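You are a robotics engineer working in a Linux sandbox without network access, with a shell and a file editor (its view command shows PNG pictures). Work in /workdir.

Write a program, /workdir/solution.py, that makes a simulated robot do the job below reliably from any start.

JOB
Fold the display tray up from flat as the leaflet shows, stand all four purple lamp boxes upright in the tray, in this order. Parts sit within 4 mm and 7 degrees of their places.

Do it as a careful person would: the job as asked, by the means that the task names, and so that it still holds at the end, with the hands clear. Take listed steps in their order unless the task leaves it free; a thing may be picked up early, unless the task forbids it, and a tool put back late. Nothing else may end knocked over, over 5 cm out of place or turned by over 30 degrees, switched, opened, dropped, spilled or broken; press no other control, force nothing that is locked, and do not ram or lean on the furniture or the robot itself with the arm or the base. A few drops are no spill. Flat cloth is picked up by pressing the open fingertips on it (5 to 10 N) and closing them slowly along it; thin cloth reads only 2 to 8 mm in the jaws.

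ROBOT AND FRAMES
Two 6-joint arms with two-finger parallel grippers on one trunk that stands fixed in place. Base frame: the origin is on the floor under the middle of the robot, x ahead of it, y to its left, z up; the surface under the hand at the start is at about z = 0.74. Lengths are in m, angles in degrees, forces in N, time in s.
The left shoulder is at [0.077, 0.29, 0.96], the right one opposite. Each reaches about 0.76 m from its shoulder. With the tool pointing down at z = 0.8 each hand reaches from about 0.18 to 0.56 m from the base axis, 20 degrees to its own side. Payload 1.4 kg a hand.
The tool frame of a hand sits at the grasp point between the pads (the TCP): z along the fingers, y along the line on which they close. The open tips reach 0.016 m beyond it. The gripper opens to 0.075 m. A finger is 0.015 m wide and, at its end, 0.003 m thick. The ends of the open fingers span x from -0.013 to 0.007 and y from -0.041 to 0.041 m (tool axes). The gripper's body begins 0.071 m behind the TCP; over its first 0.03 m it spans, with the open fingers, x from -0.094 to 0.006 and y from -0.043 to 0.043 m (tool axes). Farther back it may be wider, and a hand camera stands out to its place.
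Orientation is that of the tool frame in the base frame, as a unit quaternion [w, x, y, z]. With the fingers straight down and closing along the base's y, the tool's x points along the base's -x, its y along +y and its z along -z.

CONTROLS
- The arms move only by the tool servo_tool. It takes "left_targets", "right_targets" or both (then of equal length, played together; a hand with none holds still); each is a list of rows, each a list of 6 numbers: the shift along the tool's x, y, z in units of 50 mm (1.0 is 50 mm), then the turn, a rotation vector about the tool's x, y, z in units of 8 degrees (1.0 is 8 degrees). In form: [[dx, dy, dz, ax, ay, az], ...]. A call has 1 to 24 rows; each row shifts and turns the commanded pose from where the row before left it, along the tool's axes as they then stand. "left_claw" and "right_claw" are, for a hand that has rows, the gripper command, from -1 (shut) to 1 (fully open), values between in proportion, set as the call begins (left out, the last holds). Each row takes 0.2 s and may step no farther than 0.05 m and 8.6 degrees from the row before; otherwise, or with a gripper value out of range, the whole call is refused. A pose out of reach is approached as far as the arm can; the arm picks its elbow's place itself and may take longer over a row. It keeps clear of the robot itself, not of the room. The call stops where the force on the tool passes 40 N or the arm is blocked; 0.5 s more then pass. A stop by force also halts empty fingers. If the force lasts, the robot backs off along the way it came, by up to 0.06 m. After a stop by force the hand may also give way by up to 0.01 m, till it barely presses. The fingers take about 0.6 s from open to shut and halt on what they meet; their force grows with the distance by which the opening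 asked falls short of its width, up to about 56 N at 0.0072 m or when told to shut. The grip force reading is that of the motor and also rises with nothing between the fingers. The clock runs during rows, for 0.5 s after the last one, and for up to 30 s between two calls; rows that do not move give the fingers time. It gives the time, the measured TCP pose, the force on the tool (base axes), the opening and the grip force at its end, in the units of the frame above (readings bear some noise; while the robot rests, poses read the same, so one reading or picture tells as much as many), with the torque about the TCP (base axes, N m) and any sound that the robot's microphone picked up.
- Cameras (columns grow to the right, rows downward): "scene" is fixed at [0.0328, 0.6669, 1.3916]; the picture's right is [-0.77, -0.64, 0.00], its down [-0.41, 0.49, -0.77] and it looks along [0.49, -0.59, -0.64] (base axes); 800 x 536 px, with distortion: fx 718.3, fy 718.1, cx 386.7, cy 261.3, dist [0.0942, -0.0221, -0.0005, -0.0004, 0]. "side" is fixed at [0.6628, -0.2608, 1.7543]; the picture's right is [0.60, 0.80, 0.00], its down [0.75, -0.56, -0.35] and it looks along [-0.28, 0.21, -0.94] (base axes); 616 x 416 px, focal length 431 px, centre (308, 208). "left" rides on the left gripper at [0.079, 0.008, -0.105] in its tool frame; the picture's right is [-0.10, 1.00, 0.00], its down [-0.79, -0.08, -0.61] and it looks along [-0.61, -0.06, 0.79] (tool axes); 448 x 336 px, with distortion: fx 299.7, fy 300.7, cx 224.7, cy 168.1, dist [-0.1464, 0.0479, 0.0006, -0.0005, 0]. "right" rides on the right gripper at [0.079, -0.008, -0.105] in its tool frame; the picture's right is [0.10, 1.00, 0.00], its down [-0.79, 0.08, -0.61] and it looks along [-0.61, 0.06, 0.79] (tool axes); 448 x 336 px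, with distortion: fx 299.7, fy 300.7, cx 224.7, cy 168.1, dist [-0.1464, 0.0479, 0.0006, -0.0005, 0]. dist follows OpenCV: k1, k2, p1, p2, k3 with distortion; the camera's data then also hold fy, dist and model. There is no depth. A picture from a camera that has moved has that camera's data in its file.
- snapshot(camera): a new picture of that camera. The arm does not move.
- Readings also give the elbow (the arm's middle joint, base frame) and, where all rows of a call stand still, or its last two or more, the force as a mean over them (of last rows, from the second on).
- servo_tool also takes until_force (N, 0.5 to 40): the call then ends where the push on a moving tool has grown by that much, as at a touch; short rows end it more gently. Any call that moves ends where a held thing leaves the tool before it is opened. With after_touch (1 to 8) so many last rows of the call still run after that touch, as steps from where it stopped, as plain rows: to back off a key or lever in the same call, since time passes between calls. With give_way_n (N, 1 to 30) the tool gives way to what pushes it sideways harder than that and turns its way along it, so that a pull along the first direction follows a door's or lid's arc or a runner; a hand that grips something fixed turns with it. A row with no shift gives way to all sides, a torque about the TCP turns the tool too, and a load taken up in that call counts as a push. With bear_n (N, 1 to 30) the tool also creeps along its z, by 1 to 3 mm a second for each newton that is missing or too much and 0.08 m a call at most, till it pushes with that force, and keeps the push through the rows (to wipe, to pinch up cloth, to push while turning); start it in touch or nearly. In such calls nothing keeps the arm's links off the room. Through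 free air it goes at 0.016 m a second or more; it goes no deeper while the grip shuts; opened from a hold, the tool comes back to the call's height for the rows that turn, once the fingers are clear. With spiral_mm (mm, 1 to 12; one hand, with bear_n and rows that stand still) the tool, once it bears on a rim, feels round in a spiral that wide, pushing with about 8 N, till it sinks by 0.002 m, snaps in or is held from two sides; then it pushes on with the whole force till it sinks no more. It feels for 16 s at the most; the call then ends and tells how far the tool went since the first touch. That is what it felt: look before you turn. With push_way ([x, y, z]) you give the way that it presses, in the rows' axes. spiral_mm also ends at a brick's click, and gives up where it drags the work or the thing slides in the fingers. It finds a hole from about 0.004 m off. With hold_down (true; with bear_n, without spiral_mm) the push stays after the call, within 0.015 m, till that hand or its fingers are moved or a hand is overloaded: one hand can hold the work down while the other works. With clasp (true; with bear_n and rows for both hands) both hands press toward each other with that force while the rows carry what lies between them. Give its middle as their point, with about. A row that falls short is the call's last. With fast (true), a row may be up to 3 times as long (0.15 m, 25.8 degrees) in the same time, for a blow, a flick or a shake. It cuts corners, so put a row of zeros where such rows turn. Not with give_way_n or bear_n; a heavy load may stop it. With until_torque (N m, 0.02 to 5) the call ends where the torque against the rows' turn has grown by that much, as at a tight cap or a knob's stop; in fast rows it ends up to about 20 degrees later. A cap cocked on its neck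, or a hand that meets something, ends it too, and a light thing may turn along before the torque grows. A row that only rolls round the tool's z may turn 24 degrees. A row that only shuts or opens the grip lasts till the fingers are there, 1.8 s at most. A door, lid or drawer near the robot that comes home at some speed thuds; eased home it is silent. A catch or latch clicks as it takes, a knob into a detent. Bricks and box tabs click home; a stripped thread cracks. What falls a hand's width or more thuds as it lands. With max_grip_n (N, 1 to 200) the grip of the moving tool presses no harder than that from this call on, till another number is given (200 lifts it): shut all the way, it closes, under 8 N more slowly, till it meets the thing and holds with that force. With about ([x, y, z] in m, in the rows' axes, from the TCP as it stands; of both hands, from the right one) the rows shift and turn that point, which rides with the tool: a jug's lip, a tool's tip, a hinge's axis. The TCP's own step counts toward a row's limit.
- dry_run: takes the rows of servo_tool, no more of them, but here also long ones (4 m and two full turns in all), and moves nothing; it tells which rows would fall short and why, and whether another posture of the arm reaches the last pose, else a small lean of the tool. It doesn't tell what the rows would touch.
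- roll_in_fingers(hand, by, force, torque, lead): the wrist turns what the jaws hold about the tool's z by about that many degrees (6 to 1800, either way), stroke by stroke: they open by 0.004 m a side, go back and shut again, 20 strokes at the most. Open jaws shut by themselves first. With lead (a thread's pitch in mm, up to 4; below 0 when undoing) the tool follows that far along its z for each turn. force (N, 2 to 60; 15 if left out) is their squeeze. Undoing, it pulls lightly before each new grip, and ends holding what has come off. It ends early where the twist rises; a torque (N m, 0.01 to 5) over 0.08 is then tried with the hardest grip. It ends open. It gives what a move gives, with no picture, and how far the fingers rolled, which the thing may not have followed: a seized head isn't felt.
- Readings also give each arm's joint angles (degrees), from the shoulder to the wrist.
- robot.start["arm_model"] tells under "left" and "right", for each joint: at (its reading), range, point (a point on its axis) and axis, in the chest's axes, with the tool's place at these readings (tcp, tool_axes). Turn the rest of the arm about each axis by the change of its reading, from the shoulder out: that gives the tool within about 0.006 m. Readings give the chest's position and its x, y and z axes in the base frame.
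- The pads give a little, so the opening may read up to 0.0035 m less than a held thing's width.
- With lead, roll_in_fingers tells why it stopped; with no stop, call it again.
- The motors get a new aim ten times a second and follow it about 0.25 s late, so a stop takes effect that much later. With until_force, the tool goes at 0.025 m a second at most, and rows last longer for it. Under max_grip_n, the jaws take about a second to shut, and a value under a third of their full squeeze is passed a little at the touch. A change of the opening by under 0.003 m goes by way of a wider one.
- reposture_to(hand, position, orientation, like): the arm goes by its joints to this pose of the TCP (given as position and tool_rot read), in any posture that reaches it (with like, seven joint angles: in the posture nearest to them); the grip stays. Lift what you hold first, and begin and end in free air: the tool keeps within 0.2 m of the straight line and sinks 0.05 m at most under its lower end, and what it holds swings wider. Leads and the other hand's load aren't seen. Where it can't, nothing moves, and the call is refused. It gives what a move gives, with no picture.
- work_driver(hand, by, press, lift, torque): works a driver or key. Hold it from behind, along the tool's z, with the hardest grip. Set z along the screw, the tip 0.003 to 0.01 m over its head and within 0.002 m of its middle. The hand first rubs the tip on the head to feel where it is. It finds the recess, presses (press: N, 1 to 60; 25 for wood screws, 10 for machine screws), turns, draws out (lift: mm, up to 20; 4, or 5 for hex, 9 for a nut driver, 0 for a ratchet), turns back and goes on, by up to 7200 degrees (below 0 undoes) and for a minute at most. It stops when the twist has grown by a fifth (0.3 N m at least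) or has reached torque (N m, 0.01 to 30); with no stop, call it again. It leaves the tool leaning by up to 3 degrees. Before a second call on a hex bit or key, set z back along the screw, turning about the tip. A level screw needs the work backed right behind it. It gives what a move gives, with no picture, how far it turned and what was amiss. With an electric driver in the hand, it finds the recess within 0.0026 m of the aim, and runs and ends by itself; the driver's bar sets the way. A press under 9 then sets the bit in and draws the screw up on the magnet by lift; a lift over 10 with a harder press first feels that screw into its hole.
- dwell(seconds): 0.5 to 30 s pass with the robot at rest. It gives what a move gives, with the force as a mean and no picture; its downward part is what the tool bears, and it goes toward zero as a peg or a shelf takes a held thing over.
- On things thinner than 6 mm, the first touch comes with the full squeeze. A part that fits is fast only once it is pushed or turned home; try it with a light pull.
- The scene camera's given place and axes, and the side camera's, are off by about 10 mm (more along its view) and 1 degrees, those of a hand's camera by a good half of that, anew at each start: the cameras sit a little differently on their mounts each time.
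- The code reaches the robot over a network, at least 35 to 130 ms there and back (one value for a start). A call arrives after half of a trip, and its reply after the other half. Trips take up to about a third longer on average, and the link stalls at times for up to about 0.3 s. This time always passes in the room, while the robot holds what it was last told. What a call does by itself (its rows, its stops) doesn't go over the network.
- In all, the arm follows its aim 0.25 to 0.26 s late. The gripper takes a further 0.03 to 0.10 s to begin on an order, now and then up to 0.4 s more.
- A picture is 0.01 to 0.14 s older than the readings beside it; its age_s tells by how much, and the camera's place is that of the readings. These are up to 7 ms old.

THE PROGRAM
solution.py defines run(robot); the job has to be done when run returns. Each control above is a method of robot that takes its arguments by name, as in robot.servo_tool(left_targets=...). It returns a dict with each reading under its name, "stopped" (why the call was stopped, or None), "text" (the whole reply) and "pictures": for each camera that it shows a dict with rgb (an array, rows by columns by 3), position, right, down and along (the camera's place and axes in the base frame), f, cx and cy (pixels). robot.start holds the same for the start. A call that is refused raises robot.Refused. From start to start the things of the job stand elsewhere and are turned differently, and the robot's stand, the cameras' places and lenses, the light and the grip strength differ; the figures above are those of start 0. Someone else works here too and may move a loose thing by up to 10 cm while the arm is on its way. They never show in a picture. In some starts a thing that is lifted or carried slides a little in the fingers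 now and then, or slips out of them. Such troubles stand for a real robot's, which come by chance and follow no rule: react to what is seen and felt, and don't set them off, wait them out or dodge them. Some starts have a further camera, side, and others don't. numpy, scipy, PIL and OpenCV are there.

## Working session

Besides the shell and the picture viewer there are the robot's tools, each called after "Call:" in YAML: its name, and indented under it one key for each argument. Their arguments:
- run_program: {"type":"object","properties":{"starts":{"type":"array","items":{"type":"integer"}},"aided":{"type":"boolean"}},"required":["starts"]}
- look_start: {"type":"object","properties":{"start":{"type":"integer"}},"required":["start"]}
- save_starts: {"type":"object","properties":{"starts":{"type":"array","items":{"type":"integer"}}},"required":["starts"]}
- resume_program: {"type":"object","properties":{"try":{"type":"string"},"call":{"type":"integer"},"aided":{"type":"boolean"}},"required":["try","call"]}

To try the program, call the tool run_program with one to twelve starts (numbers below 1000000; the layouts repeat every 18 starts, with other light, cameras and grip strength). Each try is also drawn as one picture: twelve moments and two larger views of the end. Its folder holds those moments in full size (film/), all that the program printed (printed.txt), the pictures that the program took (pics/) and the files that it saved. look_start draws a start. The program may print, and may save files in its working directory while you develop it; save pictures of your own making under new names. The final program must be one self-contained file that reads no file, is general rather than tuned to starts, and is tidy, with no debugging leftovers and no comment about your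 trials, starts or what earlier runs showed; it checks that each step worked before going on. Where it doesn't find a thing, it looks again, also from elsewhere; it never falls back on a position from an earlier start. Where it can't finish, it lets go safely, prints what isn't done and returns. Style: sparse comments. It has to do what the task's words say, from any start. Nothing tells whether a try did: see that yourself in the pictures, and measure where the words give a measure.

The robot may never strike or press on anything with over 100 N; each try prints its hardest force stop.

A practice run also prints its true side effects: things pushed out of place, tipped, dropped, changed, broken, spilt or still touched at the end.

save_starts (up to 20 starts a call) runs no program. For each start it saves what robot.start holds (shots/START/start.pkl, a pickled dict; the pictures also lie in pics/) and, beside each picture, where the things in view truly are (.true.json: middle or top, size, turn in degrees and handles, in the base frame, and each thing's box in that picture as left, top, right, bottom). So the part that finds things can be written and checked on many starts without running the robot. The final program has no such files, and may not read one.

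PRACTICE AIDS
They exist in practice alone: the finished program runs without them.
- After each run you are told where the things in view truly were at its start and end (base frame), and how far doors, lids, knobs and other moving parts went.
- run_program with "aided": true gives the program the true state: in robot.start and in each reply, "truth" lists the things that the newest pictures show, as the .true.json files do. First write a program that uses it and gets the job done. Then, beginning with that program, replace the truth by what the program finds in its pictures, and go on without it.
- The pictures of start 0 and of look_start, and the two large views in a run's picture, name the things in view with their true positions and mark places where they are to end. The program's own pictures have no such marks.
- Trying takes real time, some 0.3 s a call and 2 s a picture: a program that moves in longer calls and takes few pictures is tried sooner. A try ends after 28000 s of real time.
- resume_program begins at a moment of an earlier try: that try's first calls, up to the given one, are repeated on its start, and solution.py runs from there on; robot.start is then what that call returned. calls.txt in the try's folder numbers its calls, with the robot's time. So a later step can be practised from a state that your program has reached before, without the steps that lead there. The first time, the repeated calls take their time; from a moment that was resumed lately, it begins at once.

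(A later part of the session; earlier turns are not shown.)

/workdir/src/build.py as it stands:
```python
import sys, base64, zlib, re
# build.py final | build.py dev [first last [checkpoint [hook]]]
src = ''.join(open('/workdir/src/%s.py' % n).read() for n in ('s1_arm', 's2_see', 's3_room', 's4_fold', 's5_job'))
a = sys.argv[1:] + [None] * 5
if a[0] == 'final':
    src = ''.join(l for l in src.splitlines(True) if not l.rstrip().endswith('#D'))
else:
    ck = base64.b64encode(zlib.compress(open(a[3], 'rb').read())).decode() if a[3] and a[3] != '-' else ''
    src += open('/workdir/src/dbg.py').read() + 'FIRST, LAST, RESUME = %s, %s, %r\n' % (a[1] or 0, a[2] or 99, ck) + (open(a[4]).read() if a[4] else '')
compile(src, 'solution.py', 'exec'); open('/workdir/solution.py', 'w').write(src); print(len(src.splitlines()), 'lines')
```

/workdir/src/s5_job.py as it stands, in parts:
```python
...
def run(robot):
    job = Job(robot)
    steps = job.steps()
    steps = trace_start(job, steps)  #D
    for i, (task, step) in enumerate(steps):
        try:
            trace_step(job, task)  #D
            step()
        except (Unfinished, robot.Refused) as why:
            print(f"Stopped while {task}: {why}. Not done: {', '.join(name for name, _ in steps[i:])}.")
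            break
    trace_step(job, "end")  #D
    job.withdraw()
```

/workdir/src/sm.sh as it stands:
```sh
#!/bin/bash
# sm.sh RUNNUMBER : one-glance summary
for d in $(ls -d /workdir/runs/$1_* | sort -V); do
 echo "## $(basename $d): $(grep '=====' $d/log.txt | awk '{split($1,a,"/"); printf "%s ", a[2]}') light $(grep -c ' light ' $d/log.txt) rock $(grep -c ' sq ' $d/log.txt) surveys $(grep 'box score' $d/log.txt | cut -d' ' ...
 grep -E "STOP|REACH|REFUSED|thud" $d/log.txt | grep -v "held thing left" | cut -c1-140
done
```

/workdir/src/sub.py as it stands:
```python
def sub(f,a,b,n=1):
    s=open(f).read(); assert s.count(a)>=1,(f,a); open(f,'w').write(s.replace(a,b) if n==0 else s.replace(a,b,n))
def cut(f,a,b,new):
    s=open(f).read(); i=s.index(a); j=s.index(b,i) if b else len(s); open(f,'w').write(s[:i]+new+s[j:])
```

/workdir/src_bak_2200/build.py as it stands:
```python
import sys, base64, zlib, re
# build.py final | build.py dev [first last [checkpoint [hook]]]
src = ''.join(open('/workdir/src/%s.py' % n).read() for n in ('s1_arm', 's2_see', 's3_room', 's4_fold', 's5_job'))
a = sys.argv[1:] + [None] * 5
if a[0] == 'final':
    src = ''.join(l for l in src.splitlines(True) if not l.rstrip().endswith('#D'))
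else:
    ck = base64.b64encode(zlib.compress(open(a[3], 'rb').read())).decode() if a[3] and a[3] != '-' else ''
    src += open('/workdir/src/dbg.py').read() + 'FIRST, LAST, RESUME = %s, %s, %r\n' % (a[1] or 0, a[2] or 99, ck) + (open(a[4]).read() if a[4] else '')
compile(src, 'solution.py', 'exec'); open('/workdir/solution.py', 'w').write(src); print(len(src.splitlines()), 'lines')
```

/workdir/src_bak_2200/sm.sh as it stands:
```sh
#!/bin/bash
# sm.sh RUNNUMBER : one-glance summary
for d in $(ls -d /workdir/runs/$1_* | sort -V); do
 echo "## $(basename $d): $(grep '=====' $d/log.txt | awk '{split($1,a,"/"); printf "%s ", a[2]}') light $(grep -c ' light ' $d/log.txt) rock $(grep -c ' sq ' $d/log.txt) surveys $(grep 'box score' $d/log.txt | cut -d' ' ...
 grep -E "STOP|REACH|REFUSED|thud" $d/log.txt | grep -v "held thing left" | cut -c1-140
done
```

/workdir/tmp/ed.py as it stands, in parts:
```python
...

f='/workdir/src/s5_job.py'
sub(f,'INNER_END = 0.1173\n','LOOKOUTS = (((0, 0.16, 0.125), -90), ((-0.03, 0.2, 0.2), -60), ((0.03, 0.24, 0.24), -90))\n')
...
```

Call:
run_program:
  starts: [51,52,53,54,55,56,60,78]
  aided: true

```text
start 51: the program ran to its end; ended at 881 s after 513 calls; force stops 1, the hardest at 40 N; side effects: none; picture: runs/062_start51/film.png
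truly, at the start (base frame, m): display tray middle [0.363, -0.128, 0.741], turned -84.0 degrees; purple lamp box middle [0.495, 0.204, 0.788], turned 86.0 degrees; purple lamp box middle [0.42, 0.282, 0.788], turned 172.0 degrees; purple lamp box middle [0.61, -0.486, 0.788], turned -166.0 degrees; purple lamp box middle [0.282, -0.524, 0.788], turned 2.0 degrees; display tray right inner wall middle [0.384, -0.339, 0.741], turned to -0.0 degrees (shut 90.0, open 0.0); display tray right front ear middle [0.306, -0.277, 0.741], turned to 0.0 degrees (shut 90.0, open 0.0); display tray right wall top middle [0.381, -0.31, 0.741], turned to -0.0 degrees (shut 90.0, open 0.0); display tray left inner wall middle [0.342, 0.082, 0.741], turned to -0.0 degrees (shut 90.0, open 0.0); display tray right outer wall middle [0.378, -0.28, 0.741], turned to 0.0 degrees (shut 90.0, open 0.0); display tray left wall top middle [0.345, 0.053, 0.741], turned to -0.0 degrees (shut 90.0, open 0.0); display tray left outer wall middle [0.348, 0.024, 0.741], turned to 0.0 degrees (shut 90.0, open 0.0); display tray right back ear middle [0.448, -0.263, 0.741], turned to 0.0 degrees (shut 90.0, open 0.0); display tray left front ear middle [0.278, 0.007, 0.741], turned to 0.0 degrees (shut 90.0, open 0.0); display tray left back ear middle [0.42, 0.02, 0.741], turned to 0.0 degrees (shut 90.0, open 0.0)
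truly, at the end (base frame, m): display tray middle [0.337, -0.006, 0.741], turned -89.0 degrees; purple lamp box middle [0.335, 0.083, 0.791], turned 1.0 degrees; purple lamp box middle [0.336, 0.029, 0.791], turned 91.0 degrees; purple lamp box middle [0.337, -0.034, 0.791], turned -179.0 degrees; purple lamp box middle [0.337, -0.096, 0.791], turned 91.0 degrees; display tray right wall top middle [0.339, -0.129, 0.794], turned to 90.6 degrees (shut 90.0, open 0.0); display tray left wall top middle [0.334, 0.117, 0.795], turned to 89.7 degrees (shut 90.0, open 0.0); display tray right front ear middle [0.313, -0.129, 0.766], turned to 89.5 degrees (shut 90.0, open 0.0); display tray right outer wall middle [0.339, -0.132, 0.768], turned to 89.5 degrees (shut 90.0, open 0.0); display tray left outer wall middle [0.334, 0.12, 0.768], turned to 89.5 degrees (shut 90.0, open 0.0); display tray right inner wall middle [0.339, -0.125, 0.769], turned to 88.6 degrees (shut 90.0, open 0.0); display tray left front ear middle [0.308, 0.116, 0.766], turned to 90.0 degrees (shut 90.0, open 0.0); display tray left inner wall middle [0.334, 0.113, 0.769], turned to 89.5 degrees (shut 90.0, open 0.0); display tray right back ear middle [0.365, -0.128, 0.766], turned to 89.4 degrees (shut 90.0, open 0.0); display tray front wall middle [0.291, -0.007, 0.768], turned to 91.4 degrees (shut 90.0, open 0.0); display tray back wall middle [0.383, -0.005, 0.768], turned to 91.4 degrees (shut 90.0, open 0.0)
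truly, parts that move: display tray right inner wall turns from 90 (shut) to 0 (open) degrees: -0 at the start, -0 to 111.4 on the way, 88.6 at the end; display tray right front ear turns from 90 (shut) to 0 (open) degrees: 0 at the start, -11.8 to 167.6 on the way, 89.5 at the end; display tray right wall top turns from 90 (shut) to 0 (open) degrees: -0 at the start, -0 to 96.4 on the way, 90.6 at the end; display tray left inner wall turns from 90 (shut) to 0 (open) degrees: -0 at the start, -0.1 to 112.2 on the way, 89.5 at the end; display tray right outer wall turns from 90 (shut) to 0 (open) degrees: 0 at the start, 0 to 90.6 on the way, 89.5 at the end; display tray left wall top turns from 90 (shut) to 0 (open) degrees: -0 at the start, -0.1 to 96.3 on the way, 89.7 at the end; display tray left outer wall turns from 90 (shut) to 0 (open) degrees: 0 at the start, 0 to 90.8 on the way, 89.5 at the end; display tray right back ear turns from 90 (shut) to 0 (open) degrees: 0 at the start, -0.1 to 152.7 on the way, 89.4 at the end

start 52: the program ran to its end; ended at 816 s after 457 calls; force stops 0; side effects: none; picture: runs/062_start52/film.png
truly, at the start (base frame, m): display tray middle [0.356, 0.003, 0.741], turned -100.0 degrees; purple lamp box middle [0.556, 0.165, 0.788], turned 80.0 degrees; purple lamp box middle [0.503, 0.361, 0.788], turned -171.0 degrees; purple lamp box middle [0.546, -0.193, 0.788], turned -86.0 degrees; purple lamp box middle [0.536, -0.336, 0.788], turned -127.0 degrees; display tray right wall top middle [0.325, -0.177, 0.741], turned to -0.0 degrees (shut 90.0, open 0.0); display tray left wall top middle [0.387, 0.183, 0.741], turned to -0.0 degrees (shut 90.0, open 0.0); display tray left inner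 wall middle [0.392, 0.211, 0.741], turned to -0.0 degrees (shut 90.0, open 0.0); display tray right inner wall middle [0.32, -0.206, 0.741], turned to -0.0 degrees (shut 90.0, open 0.0); display tray right outer wall middle [0.33, -0.148, 0.741], turned to 0.0 degrees (shut 90.0, open 0.0); display tray left outer wall middle [0.382, 0.153, 0.741], turned to 0.0 degrees (shut 90.0, open 0.0); display tray right back ear middle [0.402, -0.15, 0.741], turned to 0.0 degrees (shut 90.0, open 0.0); display tray left front ear middle [0.309, 0.155, 0.741], turned to 0.0 degrees (shut 90.0, open 0.0); display tray left back ear middle [0.45, 0.131, 0.741], turned to 0.0 degrees (shut 90.0, open 0.0); display tray right front ear middle [0.262, -0.126, 0.741], turned to 0.0 degrees (shut 90.0, open 0.0); display tray back wall middle [0.428, -0.01, 0.741], turned to -0.0 degrees (shut 90.0, open 0.0)
truly, at the end (base frame, m): display tray middle [0.383, -0.014, 0.741], turned -91.0 degrees; purple lamp box middle [0.382, 0.075, 0.791], turned -1.0 degrees; purple lamp box middle [0.381, 0.021, 0.791], turned 89.0 degrees; purple lamp box middle [0.382, -0.043, 0.791], turned -2.0 degrees; purple lamp box middle [0.381, -0.103, 0.791], turned -92.0 degrees; display tray right wall top middle [0.38, -0.137, 0.795], turned to 90.0 degrees (shut 90.0, open 0.0); display tray right front ear middle [0.354, -0.136, 0.766], turned to 90.0 degrees (shut 90.0, open 0.0); display tray left wall top middle [0.385, 0.108, 0.794], turned to 90.8 degrees (shut 90.0, open 0.0); display tray right outer wall middle [0.38, -0.14, 0.768], turned to 89.5 degrees (shut 90.0, open 0.0); display tray right inner wall middle [0.38, -0.133, 0.769], turned to 89.3 degrees (shut 90.0, open 0.0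); display tray left front ear middle [0.359, 0.109, 0.766], turned to 90.0 degrees (shut 90.0, open 0.0); display tray left outer wall middle [0.385, 0.112, 0.768], turned to 89.5 degrees (shut 90.0, open 0.0); display tray right back ear middle [0.406, -0.137, 0.766], turned to 89.5 degrees (shut 90.0, open 0.0); display tray left inner wall middle [0.385, 0.105, 0.769], turned to 88.4 degrees (shut 90.0, open 0.0); display tray left back ear middle [0.411, 0.108, 0.766], turned to 90.0 degrees (shut 90.0, open 0.0); display tray front wall middle [0.337, -0.013, 0.768], turned to 91.4 degrees (shut 90.0, open 0.0)
truly, parts that move: display tray right wall top turns from 90 (shut) to 0 (open) degrees: -0 at the start, -0.5 to 97.9 on the way, 90 at the end; display tray left wall top turns from 90 (shut) to 0 (open) degrees: -0 at the start, -0 to 97.8 on the way, 90.8 at the end; display tray left inner wall turns from 90 (shut) to 0 (open) degrees: -0 at the start, -0.1 to 110.8 on the way, 88.4 at the end; display tray right inner wall turns from 90 (shut) to 0 (open) degrees: -0 at the start, -0 to 112.3 on the way, 89.3 at the end; display tray right outer wall turns from 90 (shut) to 0 (open) degrees: 0 at the start, 0 to 90.6 on the way, 89.5 at the end; display tray left outer wall turns from 90 (shut) to 0 (open) degrees: 0 at the start, 0 to 90.8 on the way, 89.5 at the end; display tray right back ear turns from 90 (shut) to 0 (open) degrees: 0 at the start, 0 to 154.4 on the way, 89.5 at the end; display tray left front ear turns from 90 (shut) to 0 (open) degrees: 0 at the start, -14.4 to 157.8 on the way, 90 at the end

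start 53: the program ran to its end; ended at 867 s after 494 calls; force stops 2, the hardest at 40 N; side effects: none; picture: runs/062_start53/film.png
truly, at the start (base frame, m): display tray middle [0.376, -0.001, 0.741], turned -93.0 degrees; purple lamp box middle [0.528, 0.413, 0.788], turned 162.0 degrees; purple lamp box middle [0.399, 0.424, 0.788], turned 149.0 degrees; purple lamp box middle [0.563, -0.213, 0.788], turned -125.0 degrees; purple lamp box middle [0.601, -0.044, 0.788], turned 166.0 degrees; display tray right inner wall middle [0.365, -0.212, 0.741], turned to -0.0 degrees (shut 90.0, open 0.0); display tray right wall top middle [0.366, -0.183, 0.741], turned to -0.0 degrees (shut 90.0, open 0.0); display tray right outer wall middle [0.368, -0.153, 0.741], turned to 0.0 degrees (shut 90.0, open 0.0); display tray right front ear middle [0.297, -0.139, 0.741], turned to 0.0 degrees (shut 90.0, open 0.0); display tray right back ear middle [0.44, -0.147, 0.741], turned to 0.0 degrees (shut 90.0, open 0.0); display tray left inner wall middle [0.388, 0.21, 0.741], turned to -0.0 degrees (shut 90.0, open 0.0)
truly, at the end (base frame, m): display tray middle [0.366, -0.006, 0.741], turned -88.0 degrees; purple lamp box middle [0.362, 0.083, 0.791], turned 91.0 degrees; purple lamp box middle [0.365, 0.026, 0.791], turned 91.0 degrees; purple lamp box middle [0.365, -0.04, 0.791], turned -88.0 degrees; purple lamp box middle [0.366, -0.095, 0.791], turned -178.0 degrees; display tray right wall top middle [0.369, -0.128, 0.795], turned to 90.0 degrees (shut 90.0, open 0.0); display tray right front ear middle [0.343, -0.129, 0.766], turned to 90.0 degrees (shut 90.0, open 0.0); display tray right outer wall middle [0.369, -0.132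, 0.768], turned to 89.5 degrees (shut 90.0, open 0.0); display tray left wall top middle [0.362, 0.117, 0.795], turned to 90.3 degrees (shut 90.0, open 0.0); display tray right inner wall middle [0.369, -0.125, 0.769], turned to 89.3 degrees (shut 90.0, open 0.0); display tray left front ear middle [0.336, 0.116, 0.766], turned to 90.0 degrees (shut 90.0, open 0.0); display tray left outer wall middle [0.362, 0.12, 0.768], turned to 89.5 degrees (shut 90.0, open 0.0); display tray right back ear middle [0.395, -0.127, 0.766], turned to 90.0 degrees (shut 90.0, open 0.0); display tray left inner wall middle [0.362, 0.113, 0.769], turned to 88.9 degrees (shut 90.0, open 0.0); display tray left back ear middle [0.388, 0.117, 0.766], turned to 89.9 degrees (shut 90.0, open 0.0); display tray front wall middle [0.32, -0.007, 0.768], turned to 91.4 degrees (shut 90.0, open 0.0)
truly, parts that move: display tray right inner wall turns from 90 (shut) to 0 (open) degrees: -0 at the start, -0 to 111 on the way, 89.3 at the end; display tray right wall top turns from 90 (shut) to 0 (open) degrees: -0 at the start, -0 to 98 on the way, 90 at the end; display tray right outer wall turns from 90 (shut) to 0 (open) degrees: 0 at the start, -0.1 to 90.9 on the way, 89.5 at the end; display tray right front ear turns from 90 (shut) to 0 (open) degrees: 0 at the start, -14.5 to 168.5 on the way, 90 at the end; display tray right back ear turns from 90 (shut) to 0 (open) degrees: 0 at the start, 0 to 167.3 on the way, 90 at the end; display tray left inner wall turns from 90 (shut) to 0 (open) degrees: -0 at the start, -0 to 112 on the way, 88.9 at the end; display tray left front ear turns from 90 (shut) to 0 (open) degrees: 0 at the start, -14.5 to 163 on the way, 90 at the end; display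 tray left wall top turns from 90 (shut) to 0 (open) degrees: -0 at the start, -0 to 97.8 on the way, 90.3 at the end

start 54: the program ran to its end; ended at 999 s after 546 calls; force stops 0; side effects: none; picture: runs/062_start54/film.png
truly, at the start (base frame, m): display tray middle [0.508, -0.009, 0.741], turned -76.0 degrees; purple lamp box middle [0.39, 0.394, 0.788], turned 158.0 degrees; purple lamp box middle [0.54, 0.366, 0.788], turned -86.0 degrees; purple lamp box middle [0.357, -0.145, 0.788], turned -62.0 degrees; purple lamp box middle [0.511, -0.41, 0.788], turned -73.0 degrees; display tray left front ear middle [0.403, 0.111, 0.741], turned to 0.0 degrees (shut 90.0, open 0.0); display tray left inner wall middle [0.455, 0.196, 0.741], turned to -0.0 degrees (shut 90.0, open 0.0); display tray left wall top middle [0.462, 0.168, 0.741], turned to -0.0 degrees (shut 90.0, open 0.0); display tray left outer wall middle [0.47, 0.139, 0.741], turned to 0.0 degrees (shut 90.0, open 0.0); display tray front wall middle [0.437, -0.027, 0.741], turned to -0.0 degrees (shut 90.0, open 0.0); display tray left back ear middle [0.542, 0.146, 0.741], turned to 0.0 degrees (shut 90.0, open 0.0); display tray right front ear middle [0.474, -0.165, 0.741], turned to 0.0 degrees (shut 90.0, open 0.0); display tray back wall middle [0.578, 0.009, 0.741], turned to -0.0 degrees (shut 90.0, open 0.0); display tray right inner wall middle [0.56, -0.214, 0.741], turned to -0.0 degrees (shut 90.0, open 0.0); display tray right wall top middle [0.553, -0.186, 0.741], turned to -0.0 degrees (shut 90.0, open 0.0)
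truly, at the end (base frame, m): display tray middle [0.372, 0.005, 0.741], turned -83.0 degrees; purple lamp box middle [0.363, 0.038, 0.791], turned 96.0 degrees; purple lamp box middle [0.357, 0.093, 0.791], turned -83.0 degrees; purple lamp box middle [0.382, -0.084, 0.791], turned 8.0 degrees; purple lamp box middle [0.376, -0.026, 0.791], turned -83.0 degrees; display tray right wall top middle [0.387, -0.117, 0.795], turned to 89.7 degrees (shut 90.0, open 0.0); display tray right front ear middle [0.361, -0.12, 0.766], turned to 90.0 degrees (shut 90.0, open 0.0); display tray left wall top middle [0.357, 0.126, 0.794], turned to 90.9 degrees (shut 90.0, open 0.0); display tray right outer wall middle [0.388, -0.121, 0.768], turned to 89.5 degrees (shut 90.0, open 0.0); display tray right inner wall middle [0.387, -0.113, 0.769], turned to 89.5 degrees (shut 90.0, open 0.0); display tray left outer wall middle [0.356, 0.13, 0.768], turned to 89.5 degrees (shut 90.0, open 0.0); display tray left front ear middle [0.331, 0.123, 0.766], turned to 89.6 degrees (shut 90.0, open 0.0); display tray left inner wall middle [0.357, 0.123, 0.769], turned to 88.3 degrees (shut 90.0, open 0.0); display tray right back ear middle [0.413, -0.114, 0.766], turned to 90.0 degrees (shut 90.0, open 0.0); display tray left back ear middle [0.383, 0.129, 0.766], turned to 89.5 degrees (shut 90.0, open 0.0); display tray front wall middle [0.327, -0.001, 0.768], turned to 91.4 degrees (shut 90.0, open 0.0)
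truly, parts that move: display tray left front ear turns from 90 (shut) to 0 (open) degrees: 0 at the start, -14.7 to 162 on the way, 89.6 at the end; display tray left inner wall turns from 90 (shut) to 0 (open) degrees: -0 at the start, -0 to 111.9 on the way, 88.3 at the end; display tray left wall top turns from 90 (shut) to 0 (open) degrees: -0 at the start, -0.3 to 98.4 on the way, 90.9 at the end; display tray left outer wall turns from 90 (shut) to 0 (open) degrees: 0 at the start, 0 to 90.7 on the way, 89.5 at the end; display tray front wall turns from 90 (shut) to 0 (open) degrees: -0 at the start, -0 to 143.5 on the way, 91.4 at the end; display tray left back ear turns from 90 (shut) to 0 (open) degrees: 0 at the start, -0.4 to 157.7 on the way, 89.5 at the end; display tray right front ear turns from 90 (shut) to 0 (open) degrees: 0 at the start, -14.7 to 168.1 on the way, 90 at the end; display tray back wall turns from 90 (shut) to 0 (open) degrees: -0 at the start, -0 to 133.5 on the way, 91.4 at the end

start 55: the program ran to its end; ended at 848 s after 500 calls; force stops 0; side effects: none; picture: runs/062_start55/film.png
truly, at the start (base frame, m): display tray middle [0.39, -0.09, 0.741], turned -101.0 degrees; purple lamp box middle [0.215, 0.101, 0.788], turned 90.0 degrees; purple lamp box middle [0.215, 0.018, 0.788], turned -77.0 degrees; purple lamp box middle [0.477, -0.409, 0.788], turned -13.0 degrees; purple lamp box middle [0.383, -0.457, 0.788], turned 89.0 degrees; display tray right inner wall middle [0.351, -0.298, 0.741], turned to -0.0 degrees (shut 90.0, open 0.0); display tray right wall top middle [0.357, -0.27, 0.741], turned to -0.0 degrees (shut 90.0, open 0.0); display tray right outer wall middle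 [0.362, -0.24, 0.741], turned to 0.0 degrees (shut 90.0, open 0.0); display tray left front ear middle [0.346, 0.063, 0.741], turned to 0.0 degrees (shut 90.0, open 0.0); display tray front wall middle [0.318, -0.077, 0.741], turned to -0.0 degrees (shut 90.0, open 0.0); display tray right front ear middle [0.294, -0.217, 0.741], turned to 0.0 degrees (shut 90.0, open 0.0); display tray right back ear middle [0.434, -0.243, 0.741], turned to 0.0 degrees (shut 90.0, open 0.0); display tray left outer wall middle [0.418, 0.059, 0.741], turned to 0.0 degrees (shut 90.0, open 0.0); display tray left wall top middle [0.423, 0.089, 0.741], turned to -0.0 degrees (shut 90.0, open 0.0); display tray left inner wall middle [0.429, 0.117, 0.741], turned to -0.0 degrees (shut 90.0, open 0.0); display tray left back ear middle [0.486, 0.036, 0.741], turned to 0.0 degrees (shut 90.0, open 0.0)
truly, at the end (base frame, m): display tray middle [0.371, 0.003, 0.741], turned -86.0 degrees; purple lamp box middle [0.364, 0.092, 0.791], turned 3.0 degrees; purple lamp box middle [0.372, 0.025, 0.791], turned -86.0 degrees; purple lamp box middle [0.381, -0.086, 0.791], turned 94.0 degrees; purple lamp box middle [0.373, -0.032, 0.791], turned 94.0 degrees; display tray right wall top middle [0.378, -0.119, 0.795], turned to 90.5 degrees (shut 90.0, open 0.0); display tray left wall top middle [0.363, 0.126, 0.794], turned to 90.7 degrees (shut 90.0, open 0.0); display tray right front ear middle [0.353, -0.121, 0.766], turned to 89.8 degrees (shut 90.0, open 0.0); display tray right outer wall middle [0.379, -0.123, 0.768], turned to 89.5 degrees (shut 90.0, open 0.0); display tray left front ear middle [0.337, 0.124, 0.766], turned to 89.9 degrees (shut 90.0, open 0.0); display tray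 left outer wall middle [0.363, 0.129, 0.768], turned to 89.5 degrees (shut 90.0, open 0.0); display tray right inner wall middle [0.378, -0.116, 0.769], turned to 88.7 degrees (shut 90.0, open 0.0); display tray left inner wall middle [0.364, 0.122, 0.769], turned to 88.5 degrees (shut 90.0, open 0.0); display tray left back ear middle [0.389, 0.127, 0.766], turned to 89.4 degrees (shut 90.0, open 0.0); display tray right back ear middle [0.404, -0.118, 0.766], turned to 89.8 degrees (shut 90.0, open 0.0); display tray front wall middle [0.325, 0.0, 0.768], turned to 91.4 degrees (shut 90.0, open 0.0)
truly, parts that move: display tray right inner wall turns from 90 (shut) to 0 (open) degrees: -0 at the start, -0.1 to 108.3 on the way, 88.7 at the end; display tray right wall top turns from 90 (shut) to 0 (open) degrees: -0 at the start, -0 to 98.7 on the way, 90.5 at the end; display tray right outer wall turns from 90 (shut) to 0 (open) degrees: 0 at the start, 0 to 90.8 on the way, 89.5 at the end; display tray left front ear turns from 90 (shut) to 0 (open) degrees: 0 at the start, -16.6 to 166.3 on the way, 89.9 at the end; display tray front wall turns from 90 (shut) to 0 (open) degrees: -0 at the start, -0 to 144 on the way, 91.4 at the end; display tray right front ear turns from 90 (shut) to 0 (open) degrees: 0 at the start, -16.6 to 164 on the way, 89.8 at the end; display tray right back ear turns from 90 (shut) to 0 (open) degrees: 0 at the start, 0 to 162.1 on the way, 89.8 at the end; display tray left outer wall turns from 90 (shut) to 0 (open) degrees: 0 at the start, 0 to 90.6 on the way, 89.5 at the end

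start 56: the program ran to its end; ended at 886 s after 503 calls; force stops 1, the hardest at 40 N; side effects: none; picture: runs/062_start56/film.png
truly, at the start (base frame, m): display tray middle [0.488, -0.172, 0.741], turned 128.0 degrees; purple lamp box middle [0.476, 0.083, 0.788], turned -166.0 degrees; purple lamp box middle [0.622, 0.052, 0.788], turned 146.0 degrees; purple lamp box middle [0.521, -0.464, 0.788], turned 158.0 degrees; purple lamp box middle [0.426, -0.365, 0.788], turned 27.0 degrees; display tray back wall middle [0.43, -0.216, 0.741], turned to -0.0 degrees (shut 90.0, open 0.0); display tray right back ear middle [0.344, -0.103, 0.741], turned to 0.0 degrees (shut 90.0, open 0.0); display tray left back ear middle [0.518, -0.328, 0.741], turned to 0.0 degrees (shut 90.0, open 0.0); display tray right outer wall middle [0.395, -0.051, 0.741], turned to 0.0 degrees (shut 90.0, open 0.0); display tray right wall top middle [0.376, -0.027, 0.741], turned to -0.0 degrees (shut 90.0, open 0.0); display tray right inner wall middle [0.359, -0.004, 0.741], turned to -0.0 degrees (shut 90.0, open 0.0); display tray front wall middle [0.546, -0.127, 0.741], turned to -0.0 degrees (shut 90.0, open 0.0); display tray left outer wall middle [0.581, -0.293, 0.741], turned to 0.0 degrees (shut 90.0, open 0.0); display tray right front ear middle [0.457, -0.015, 0.741], turned to 0.0 degrees (shut 90.0, open 0.0); display tray left wall top middle [0.599, -0.316, 0.741], turned to -0.0 degrees (shut 90.0, open 0.0); display tray left inner wall middle [0.616, -0.339, 0.741], turned to -0.0 degrees (shut 90.0, open 0.0)
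truly, at the end (base frame, m): display tray middle [0.392, -0.009, 0.741], turned 93.0 degrees; purple lamp box middle [0.392, 0.026, 0.791], turned 94.0 degrees; purple lamp box middle [0.383, 0.08, 0.791], turned -176.0 degrees; purple lamp box middle [0.394, -0.04, 0.791], turned -177.0 degrees; purple lamp box middle [0.396, -0.098, 0.791], turned 93.0 degrees; display tray left wall top middle [0.399, -0.131, 0.794], turned to 90.7 degrees (shut 90.0, open 0.0); display tray left back ear middle [0.373, -0.133, 0.766], turned to 89.6 degrees (shut 90.0, open 0.0); display tray left outer wall middle [0.399, -0.135, 0.768], turned to 89.5 degrees (shut 90.0, open 0.0); display tray right wall top middle [0.384, 0.114, 0.795], turned to 89.8 degrees (shut 90.0, open 0.0); display tray left inner wall middle [0.399, -0.127, 0.769], turned to 88.5 degrees (shut 90.0, open 0.0); display tray right back ear middle [0.358, 0.112, 0.766], turned to 90.0 degrees (shut 90.0, open 0.0); display tray left front ear middle [0.425, -0.13, 0.766], turned to 89.6 degrees (shut 90.0, open 0.0); display tray right outer wall middle [0.384, 0.117, 0.768], turned to 89.5 degrees (shut 90.0, open 0.0); display tray right inner wall middle [0.385, 0.11, 0.769], turned to 89.5 degrees (shut 90.0, open 0.0); display tray right front ear middle [0.41, 0.115, 0.766], turned to 89.4 degrees (shut 90.0, open 0.0); display tray back wall middle [0.346, -0.012, 0.768], turned to 91.4 degrees (shut 90.0, open 0.0)
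truly, parts that move: display tray back wall turns from 90 (shut) to 0 (open) degrees: -0 at the start, -0 to 143.8 on the way, 91.4 at the end; display tray right back ear turns from 90 (shut) to 0 (open) degrees: 0 at the start, -16.3 to 166.4 on the way, 90 at the end; display tray left back ear turns from 90 (shut) to 0 (open) degrees: 0 at the start, -16.3 to 164.9 on the way, 89.6 at the end; display tray right outer wall turns from 90 (shut) to 0 (open) degrees: 0 at the start, 0 to 90.6 on the way, 89.5 at the end; display tray right wall top turns from 90 (shut) to 0 (open) degrees: -0 at the start, -0 to 98.4 on the way, 89.8 at the end; display tray right inner wall turns from 90 (shut) to 0 (open) degrees: -0 at the start, -0.1 to 111.5 on the way, 89.5 at the end; display tray front wall turns from 90 (shut) to 0 (open) degrees: -0 at the start, -0 to 135.3 on the way, 91.4 at the end; display tray left outer wall turns from 90 (shut) to 0 (open) degrees: 0 at the start, -0.2 to 90.8 on the way, 89.5 at the end

start 60: the simulator could not run this start; take another

start 78: the program ran to its end; ended at 854 s after 496 calls; force stops 0; side effects: none; picture: runs/062_start78/film.png
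truly, at the start (base frame, m): display tray middle [0.389, -0.17, 0.741], turned -103.0 degrees; purple lamp box middle [0.365, 0.148, 0.788], turned 26.0 degrees; purple lamp box middle [0.213, 0.157, 0.788], turned 65.0 degrees; purple lamp box middle [0.249, -0.392, 0.788], turned 34.0 degrees; purple lamp box middle [0.433, -0.443, 0.788], turned -51.0 degrees; display tray left front ear middle [0.351, -0.015, 0.741], turned to 0.0 degrees (shut 90.0, open 0.0); display tray front wall middle [0.318, -0.153, 0.741], turned to -0.0 degrees (shut 90.0, open 0.0); display tray left outer wall middle [0.423, -0.021, 0.741], turned to 0.0 degrees (shut 90.0, open 0.0); display tray left wall top middle [0.429, 0.008, 0.741], turned to -0.0 degrees (shut 90.0, open 0.0); display tray right front ear middle [0.288, -0.293, 0.741], turned to 0.0 degrees (shut 90.0, open 0.0); display tray left inner wall middle [0.436, 0.037, 0.741], turned to -0.0 degrees (shut 90.0, open 0.0); display tray right outer wall middle [0.355, -0.318, 0.741], turned to 0.0 degrees (shut 90.0, open 0.0); display tray right wall top middle [0.349, -0.347, 0.741], turned to -0.0 degrees (shut 90.0, open 0.0); display tray right inner wall middle [0.342, -0.376, 0.741], turned to -0.0 degrees (shut 90.0, open 0.0); display tray left back ear middle [0.49, -0.047, 0.741], turned to 0.0 degrees (shut 90.0, open 0.0); display tray right back ear middle [0.427, -0.324, 0.741], turned to 0.0 degrees (shut 90.0, open 0.0)
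truly, at the end (base frame, m): display tray middle [0.345, 0.004, 0.741], turned -84.0 degrees; purple lamp box middle [0.335, 0.092, 0.791], turned -84.0 degrees; purple lamp box middle [0.352, -0.085, 0.791], turned 96.0 degrees; purple lamp box middle [0.341, 0.027, 0.791], turned 97.0 degrees; purple lamp box middle [0.347, -0.031, 0.791], turned 6.0 degrees; display tray right wall top middle [0.357, -0.118, 0.795], turned to 89.9 degrees (shut 90.0, open 0.0); display tray left wall top middle [0.333, 0.126, 0.794], turned to 90.5 degrees (shut 90.0, open 0.0); display tray right front ear middle [0.332, -0.121, 0.766], turned to 90.0 degrees (shut 90.0, open 0.0); display tray right outer wall middle [0.358, -0.122, 0.768], turned to 89.5 degrees (shut 90.0, open 0.0); display tray left outer wall middle [0.333, 0.129, 0.768], turned to 89.5 degrees (shut 90.0, open 0.0); display tray right inner wall middle [0.357, -0.114, 0.769], turned to 89.3 degrees (shut 90.0, open 0.0); display tray left inner wall middle [0.333, 0.122, 0.769], turned to 88.7 degrees (shut 90.0, open 0.0); display tray left back ear middle [0.359, 0.128, 0.766], turned to 89.4 degrees (shut 90.0, open 0.0); display tray right back ear middle [0.383, -0.115, 0.766], turned to 89.9 degrees (shut 90.0, open 0.0); display tray front wall middle [0.3, -0.001, 0.768], turned to 91.4 degrees (shut 90.0, open 0.0); display tray back wall middle [0.391, 0.008, 0.768], turned to 91.4 degrees (shut 90.0, open 0.0)
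truly, parts that move: display tray left front ear turns from 90 (shut) to 0 (open) degrees: 0 at the start, -17.7 to 161.6 on the way, 90 at the end; display tray front wall turns from 90 (shut) to 0 (open) degrees: -0 at the start, -0 to 144.4 on the way, 91.4 at the end; display tray left outer wall turns from 90 (shut) to 0 (open) degrees: 0 at the start, 0 to 90.6 on the way, 89.5 at the end; display tray left wall top turns from 90 (shut) to 0 (open) degrees: -0 at the start, -0.1 to 97.9 on the way, 90.5 at the end; display tray right front ear turns from 90 (shut) to 0 (open) degrees: 0 at the start, -17.7 to 165.2 on the way, 90 at the end; display tray left inner wall turns from 90 (shut) to 0 (open) degrees: -0 at the start, -0 to 111.1 on the way, 88.7 at the end; display tray right outer wall turns from 90 (shut) to 0 (open) degrees: 0 at the start, 0 to 90.7 on the way, 89.5 at the end; display tray right wall top turns from 90 (shut) to 0 (open) degrees: -0 at the start, -0 to 97.8 on the way, 89.9 at the end
```

```bash
cd /workdir/src && ./sm.sh 062 2>&1 | cut -c1-130; for s in 51 53 56; do echo "# $s"; grep -B2 -A1 "passed its limit" ../runs/062_start$s/log.txt | cut -c1-115; done; grep -h "took None" ../runs/062_*/log.txt | cut -c1-110
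```

```text
## 062_start51: 0 19 101 254 362 539 647 692 874  light 3 rock 4 surveys 2 takes 7 | 
117/186   STOP stopped in row 2 (left hand): the force on the tool passed its limit at 40 N (the readings are from after the stop)
## 062_start52: 0 18 102 220 306 485 607 653 809  light 4 rock 3 surveys 1 takes 7 | 
## 062_start53: 0 19 81 223 312 490 607 653 860  light 5 rock 2 surveys 2 takes 7 | 
85/147   STOP stopped in row 1 (left hand): the force on the tool passed its limit at 40 N (the readings are from after the stop);
153/272   STOP stopped in row 1 (left hand): the force on the tool passed its limit at 40 N (the readings are from after the stop)
## 062_start54: 0 18 133 263 348 528 781 827 992  light 2 rock 3 surveys 2 takes 7 | 
## 062_start55: 0 18 149 246 355 530 639 685 841  light 3 rock 3 surveys 2 takes 8 | 
46/69 REFUSED reposture left [0.138 0.234 0.928]
## 062_start56: 0 18 102 273 360 542 656 701 879  light 3 rock 5 surveys 1 takes 8 | 
187/322   STOP stopped in row 1 (left hand): the force on the tool passed its limit at 40 N (the readings are from after the stop)
## 062_start78: 0 18 126 258 344 522 636 682 847  light 3 rock 3 surveys 1 takes 8 | 
# 51
115/183 land l [-76.4  89.4   4.4] F [ -2   0 -11] w 74.2 | fw=13 T[0.357, 0.003, 20, 0]
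116/185 close l [-82.3  83.6   5.6] F [  1  -1 -10] w 0.0 | fw=11 lfe=2 T[0.372, 0.001, 19, 11]
117/186   STOP stopped in row 2 (left hand): the force on the tool passed its limit at 40 N (the readings are from 
121/190 choices []
# 53
82/142 fit l sur 1 hits 168 sh 0.83 fw=18 [0.414 -0.002 20.7] | fw=15 T[0.409, -0.001, 21, 0]
84/146 land l [-74.   89.8   4.9] F [-1 -1 -8] w 74.4 | fw=15 T[0.409, -0.001, 21, 0]
85/147   STOP stopped in row 1 (left hand): the force on the tool passed its limit at 40 N (the readings are from a
85/147 close l [-73.1  86.   18.5] F [  2  -2 -13] w 30.6 | fw=16 T[0.42, -0.002, 20, 0]
--
151/269 close l [76.6 82.9 23.1] F [  1   0 -14] w 17.3 | bw=39 fw=84 T[0.364, -0.001, 0, 0]
152/272 held l [41.6 83.6 41.3] F [ 10  -2 -20] w 7.3 lean 34.0 | bw=99 fw=84 T[0.364, -0.001, 0, 0]
153/272   STOP stopped in row 1 (left hand): the force on the tool passed its limit at 40 N (the readings are from 
158/278 choices []
# 56
185/318 close l [76.6 83.8 22.4] F [  1   0 -12] w 17.4 | bw=85 fw=37 lbe=-5 rbe=-5 T[0.387, -0.005, 0, 0]
186/321 held l [46.4 84.7 41.5] F [  8  -1 -17] w 9.2 lean 34.4 | bw=85 fw=91 lbe=-5 rbe=-5 T[0.387, -0.005, 0, 0]
187/322   STOP stopped in row 1 (left hand): the force on the tool passed its limit at 40 N (the readings are from 
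192/328 choices []
73/100 took None [0.214 0.096 0.   ] 0.052 err [-0.9 -5.4] yaw 0 z 0.789 tilt 1
102/126 took None [ 0.208  0.015 12.   ] 0.0527 err [-7.2 -3. ] yaw -1 z 0.789 tilt 0
79/103 took None [ 0.224  0.157 64.5  ] 0.0527 err [10.7  0.4] yaw -0 z 0.789 tilt 0
```

```bash
cd /workdir/src && sed -n '/locking the end/,/squaring/p' ../runs/062_start54/log.txt | grep -v -E " fit | roll l| roll r|released| hold | tilt " | sed -E 's/T\[.*//; s/(bw|fw)=[0-9]+ //g' | cut -c1-135 | head -60; echo; grep -B3 -A4 REFUSED ../runs/062_start55/log.txt | cut -c1-150
```

```text
264/528 ===== locking the end walls | lbe=94 lfe=97 rbe=100 rfe=98 
276/548 lift r [ -5.9 205.2  44.1] F [-1 -1  1] w 0.0 | lbe=94 lfe=97 rbe=100 rfe=98 
277/550 raise r [ -5.  160.9  79. ] F [-5 -1  0] w 0.0 | lbe=94 lfe=97 rbe=100 rfe=98 
283/558 tuck r [ -5.3 115.5  21.4] F [ 1  0 -1] w 34.0 | lbe=94 lfe=97 rbe=100 rfe=98 
284/559 tuck r [ -4.7 121.5  14.9] F [1 1 0] w 22.1 | lbe=94 lfe=97 rbe=100 rfe=98 
286/562 clamp r [ -7.1 123.2  18.7] F [-1  0  1] w 6.2 | lbe=94 lfe=97 rbe=100 rfe=98 
288/564 off r [ -5.5 122.4  96.8] F [-2  1  1] w 40.2 | lbe=94 lfe=97 rbe=100 rfe=98 
290/568 choices [(169, 90, 85, 95), (151, 51, 40, 70), (129, 48, 45, 15), (204, 25, 25, 10), (204, 2, 33, 2), (204, 5, 3, 3)]
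297/581 choices [(211, 90, 85, 95), (193, 51, 40, 70), (175, 48, 45, 15), (255, 25, 25, 10), (270, 2, 33, 2), (269, 5, 3, 3)]
308/615 ear held r [ 40.2 109.3  27. ] F [ 1 -1  0] w 0.0 | lbe=94 lfe=97 rbe=170 rfe=98 
311/620 choices [(175, 0), (198, 85)]
325/659 ear held r [-38.4 107.7  22. ] F [-3 -1 -1] w 0.0 | lbe=94 lfe=97 rbe=102 rfe=168 
328/663 choices [(237, 0), (261, 85)]
344/692 lift r [ -2.  163.9  30.8] F [-1 -2  0] w 0.0 | lbe=94 lfe=97 rbe=102 rfe=101 riw=13 row=34 rwt=14 
345/694 raise r [ -1.9 141.2  50.6] F [ 0 -3 -4] w 0.0 | lbe=94 lfe=97 rbe=102 rfe=101 riw=13 row=62 rwt=18 
351/700 tuck r [ -1.7 106.8  28.3] F [ 0  2 -4] w 34.0 | lbe=94 lfe=97 rbe=90 rfe=90 riw=48 row=88 rwt=98 
352/701 tuck r [ -1.  107.2  20.7] F [-3  4 -1] w 22.1 | lbe=94 lfe=97 rbe=89 rfe=90 riw=62 row=89 rwt=98 
354/704 clamp r [ -1.7 112.5  22.9] F [ 0  3 -1] w 9.2 | lbe=94 lfe=97 rbe=89 rfe=89 riw=111 row=90 rwt=69 
356/707 light r [ -3.5 113.   25.7] F [-1  2  1] w 9.2 9.3 | lbe=94 lfe=97 rbe=89 rfe=89 riw=110 row=90 rwt=70 
357/709   EXTRA heard click
357/709 drag r [ -2.5 113.2  10.9] F [  0   2 -11] w 10.0 20 6.6 | lbe=94 lfe=97 rbe=89 rfe=89 riw=98 row=90 rwt=83 
360/712 off r [ -5.4 120.1  95.3] F [ 2 -1  2] w 39.7 | lbe=94 lfe=97 rbe=89 rfe=89 riw=97 row=90 rwt=82 
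367/726 choices [(177, 90, 85, 95)]
379/747 lift l [ -6.2 207.1  42.9] F [-1 -1  2] w 0.0 | lbe=94 lfe=97 liw=9 low=27 lwt=10 rbe=89 rfe=89 riw=97 row=90 rwt=82 
380/748 raise l [ -4.8 161.7  82.8] F [ 1 -1 -1] w 0.0 | lbe=94 lfe=97 liw=8 low=65 lwt=9 rbe=89 rfe=89 riw=97 row=90 rwt=82 
386/755 tuck l [ -4.  113.3  29.1] F [ 4 -2 -4] w 34.6 | lbe=94 lfe=91 liw=37 low=90 lwt=98 rbe=89 rfe=89 riw=97 row=90 rwt=82 
387/756 tuck l [ -4.3 119.5  23.1] F [-1  0 -5] w 22.4 | lbe=94 lfe=90 liw=59 low=90 lwt=98 rbe=89 rfe=89 riw=97 row=90 rwt=82 
388/758   STOP stopped in row 4 (left hand): the held thing left the tool; the commanded pose is now the measured one
389/759 clamp l [ -5.9 124.2  24.7] F [-1 -1 -2] w 8.6 | lbe=90 lfe=90 liw=112 low=90 lwt=68 rbe=89 rfe=89 riw=97 row=90 rwt=82 
391/762 light l [ -6.4 123.8  26.8] F [ 0 -1  0] w 9.2 8.3 | lbe=90 lfe=90 liw=111 low=90 lwt=69 rbe=89 rfe=89 riw=97 row=90 rwt=82 
392/763   EXTRA heard click
392/763 drag l [ -4.8 124.5  17.4] F [  0  -1 -15] w 9.5 20 10.4 | lbe=90 lfe=90 liw=97 low=90 lwt=84 rbe=89 rfe=89 riw=97 row=90 rwt=8
395/767 off l [ -5.8 122.7  96.2] F [ 4 -2  1] w 40.2 | lbe=89 lfe=90 liw=96 low=90 lwt=83 rbe=89 rfe=89 riw=97 row=90 rwt=82 
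404/781 choices [(67, 90, 85, 95)]
404/781 ===== squaring the walls | lbe=89 lfe=89 liw=96 low=90 lwt=83 rbe=89 rfe=89 riw=97 row=90 rwt=82 

41/61 reach -0.004 [  0.355  -0.502 -34.796] [-0.3 -0.7 -5. ] err [-6.7 -5. ] yaw -1 z 0.789 tilt 1
44/64 parked 0.99 [  0.356  -0.501 -33.296] err [-6.  -5.3] yaw 1 z 0.788 tilt 0
46/69   EXTRA left hand out of reach, approached as far as the arm can row 7 (row 7: the arm would meet the robot's body; short by 0.023 m and 1.0 deg
46/69 REFUSED reposture left [0.138 0.234 0.928]
47/70   EXTRA left hand out of reach, approached as far as the arm can row 1 (row 1: the arm would meet the robot's body; short by 0.023 m and 1.0 deg
48/70 face 0.04 [ 0.18  0.19 87.  ] err [-35.3  88.6] yaw -3 z 0.788 tilt 0
64/87 box score 0.45 [0.205 0.   ]
64/87 box score 0.32 [ 0.565 -0.405]
```

```bash
cd /workdir/src && sed -n '/locking the end/,/squaring/p' ../runs/062_start54/log.txt | head -12 | sed -E 's/(l|r)(b|f)e=[0-9]+ //g' | cut -c1-150; echo; grep -h " tilt [lr] " ../runs/06[12]_*/log.txt | sed -E 's/.* tilt ([lr]).*, ([0-9]+)\]$/\1\2/' | sort | uniq -c | tr '\n' ' '
```

```text
264/528 ===== locking the end walls | bw=79 fw=86 T[0.38, 0.003, 5, 0] [-1.5  0.2 -0.8 -0.3 -0.6 -0.5 -0.6 -0.3 -0.1] [-0.5  0.4 -0.6  3.9 -3.5 -0.2  
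266/530 fit l sur 1 hits 150 sh 0.99 fw=87 bw=79 [0.376 -0.007 3.3] | bw=79 fw=86 T[0.38, 0.003, 5, 0]
269/534 hold l [45.  38.5 15.7] F [  0  -1 -17] w 1.9 | bw=90 fw=86 T[0.381, 0.003, 5, 0]
271/537 fit r sur 0 hits 111 sh 0.78 fw=87 bw=90 [0.375 -0.007 3.5] | bw=90 fw=86 T[0.381, 0.003, 5, 0]
274/545 tilt l [47.9 37.7 33.3] F [-3  2  1] w 2.2 | bw=82 fw=86 T[0.38, 0.004, 5, 8]
276/548 lift r [ -5.9 205.2  44.1] F [-1 -1  1] w 0.0 | bw=90 fw=86 T[0.382, -0.002, 5, 0]
277/550 raise r [ -5.  160.9  79. ] F [-5 -1  0] w 0.0 | bw=90 fw=86 T[0.382, -0.002, 5, 0]
279/553 roll r [ -2.6 127.5  89.2] F [ 2 -1  1] w 50.2 | bw=90 fw=86 T[0.382, -0.002, 5, 0]
280/554 roll r [ -2.1 110.7  76.5] F [ 2 -1  0] w 50.2 | bw=90 fw=86 T[0.382, -0.002, 5, 0]
281/555 roll r [ -2.8 104.5  58.3] F [ 1  0 -1] w 50.2 | bw=90 fw=86 T[0.382, -0.002, 5, 0]
282/556 roll r [ -4.8 115.2  38.7] F [-2  1 -2] w 50.2 | bw=90 fw=86 T[0.382, -0.002, 5, 0]
283/558 tuck r [ -5.3 115.5  21.4] F [ 1  0 -1] w 34.0 | bw=90 fw=86 T[0.382, -0.002, 5, 0]

     19 l7       1 l8      10 r7       9 r8 
```

```bash
cd /workdir/src && python3 - <<'E'
from sub import sub
sub('s5_job.py','except (Unfinished, robot.Refused) as why:','except (Unfinished, robot.Refused, ValueError) as why:')
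E
python3 build.py final && cp /workdir/solution.py /workdir/src/final_a.py && grep -n -E "trace|#D|open\(|pickle|truth" /workdir/solution.py; grep -n -E "^\s*# [A-Z]" /workdir/solution.py; tail -n 14 /workdir/solution.py
```

```text
1483 lines
871:        # Pressed down, the soft wrist gives way toward the lean at which both tips bear.
1220:        # A box's side can pass for a faint lid, so that counts only right after a survey.
1441:            # The last box may have slipped right into its gap.
        for hand in self.rig.hands:
            hand.rest()


def run(robot):
    job = Job(robot)
    steps = job.steps()
    for i, (task, step) in enumerate(steps):
        try:
            step()
        except (Unfinished, robot.Refused, ValueError) as why:
            print(f"Stopped while {task}: {why}. Not done: {', '.join(name for name, _ in steps[i:])}.")
            break
    job.withdraw()
```

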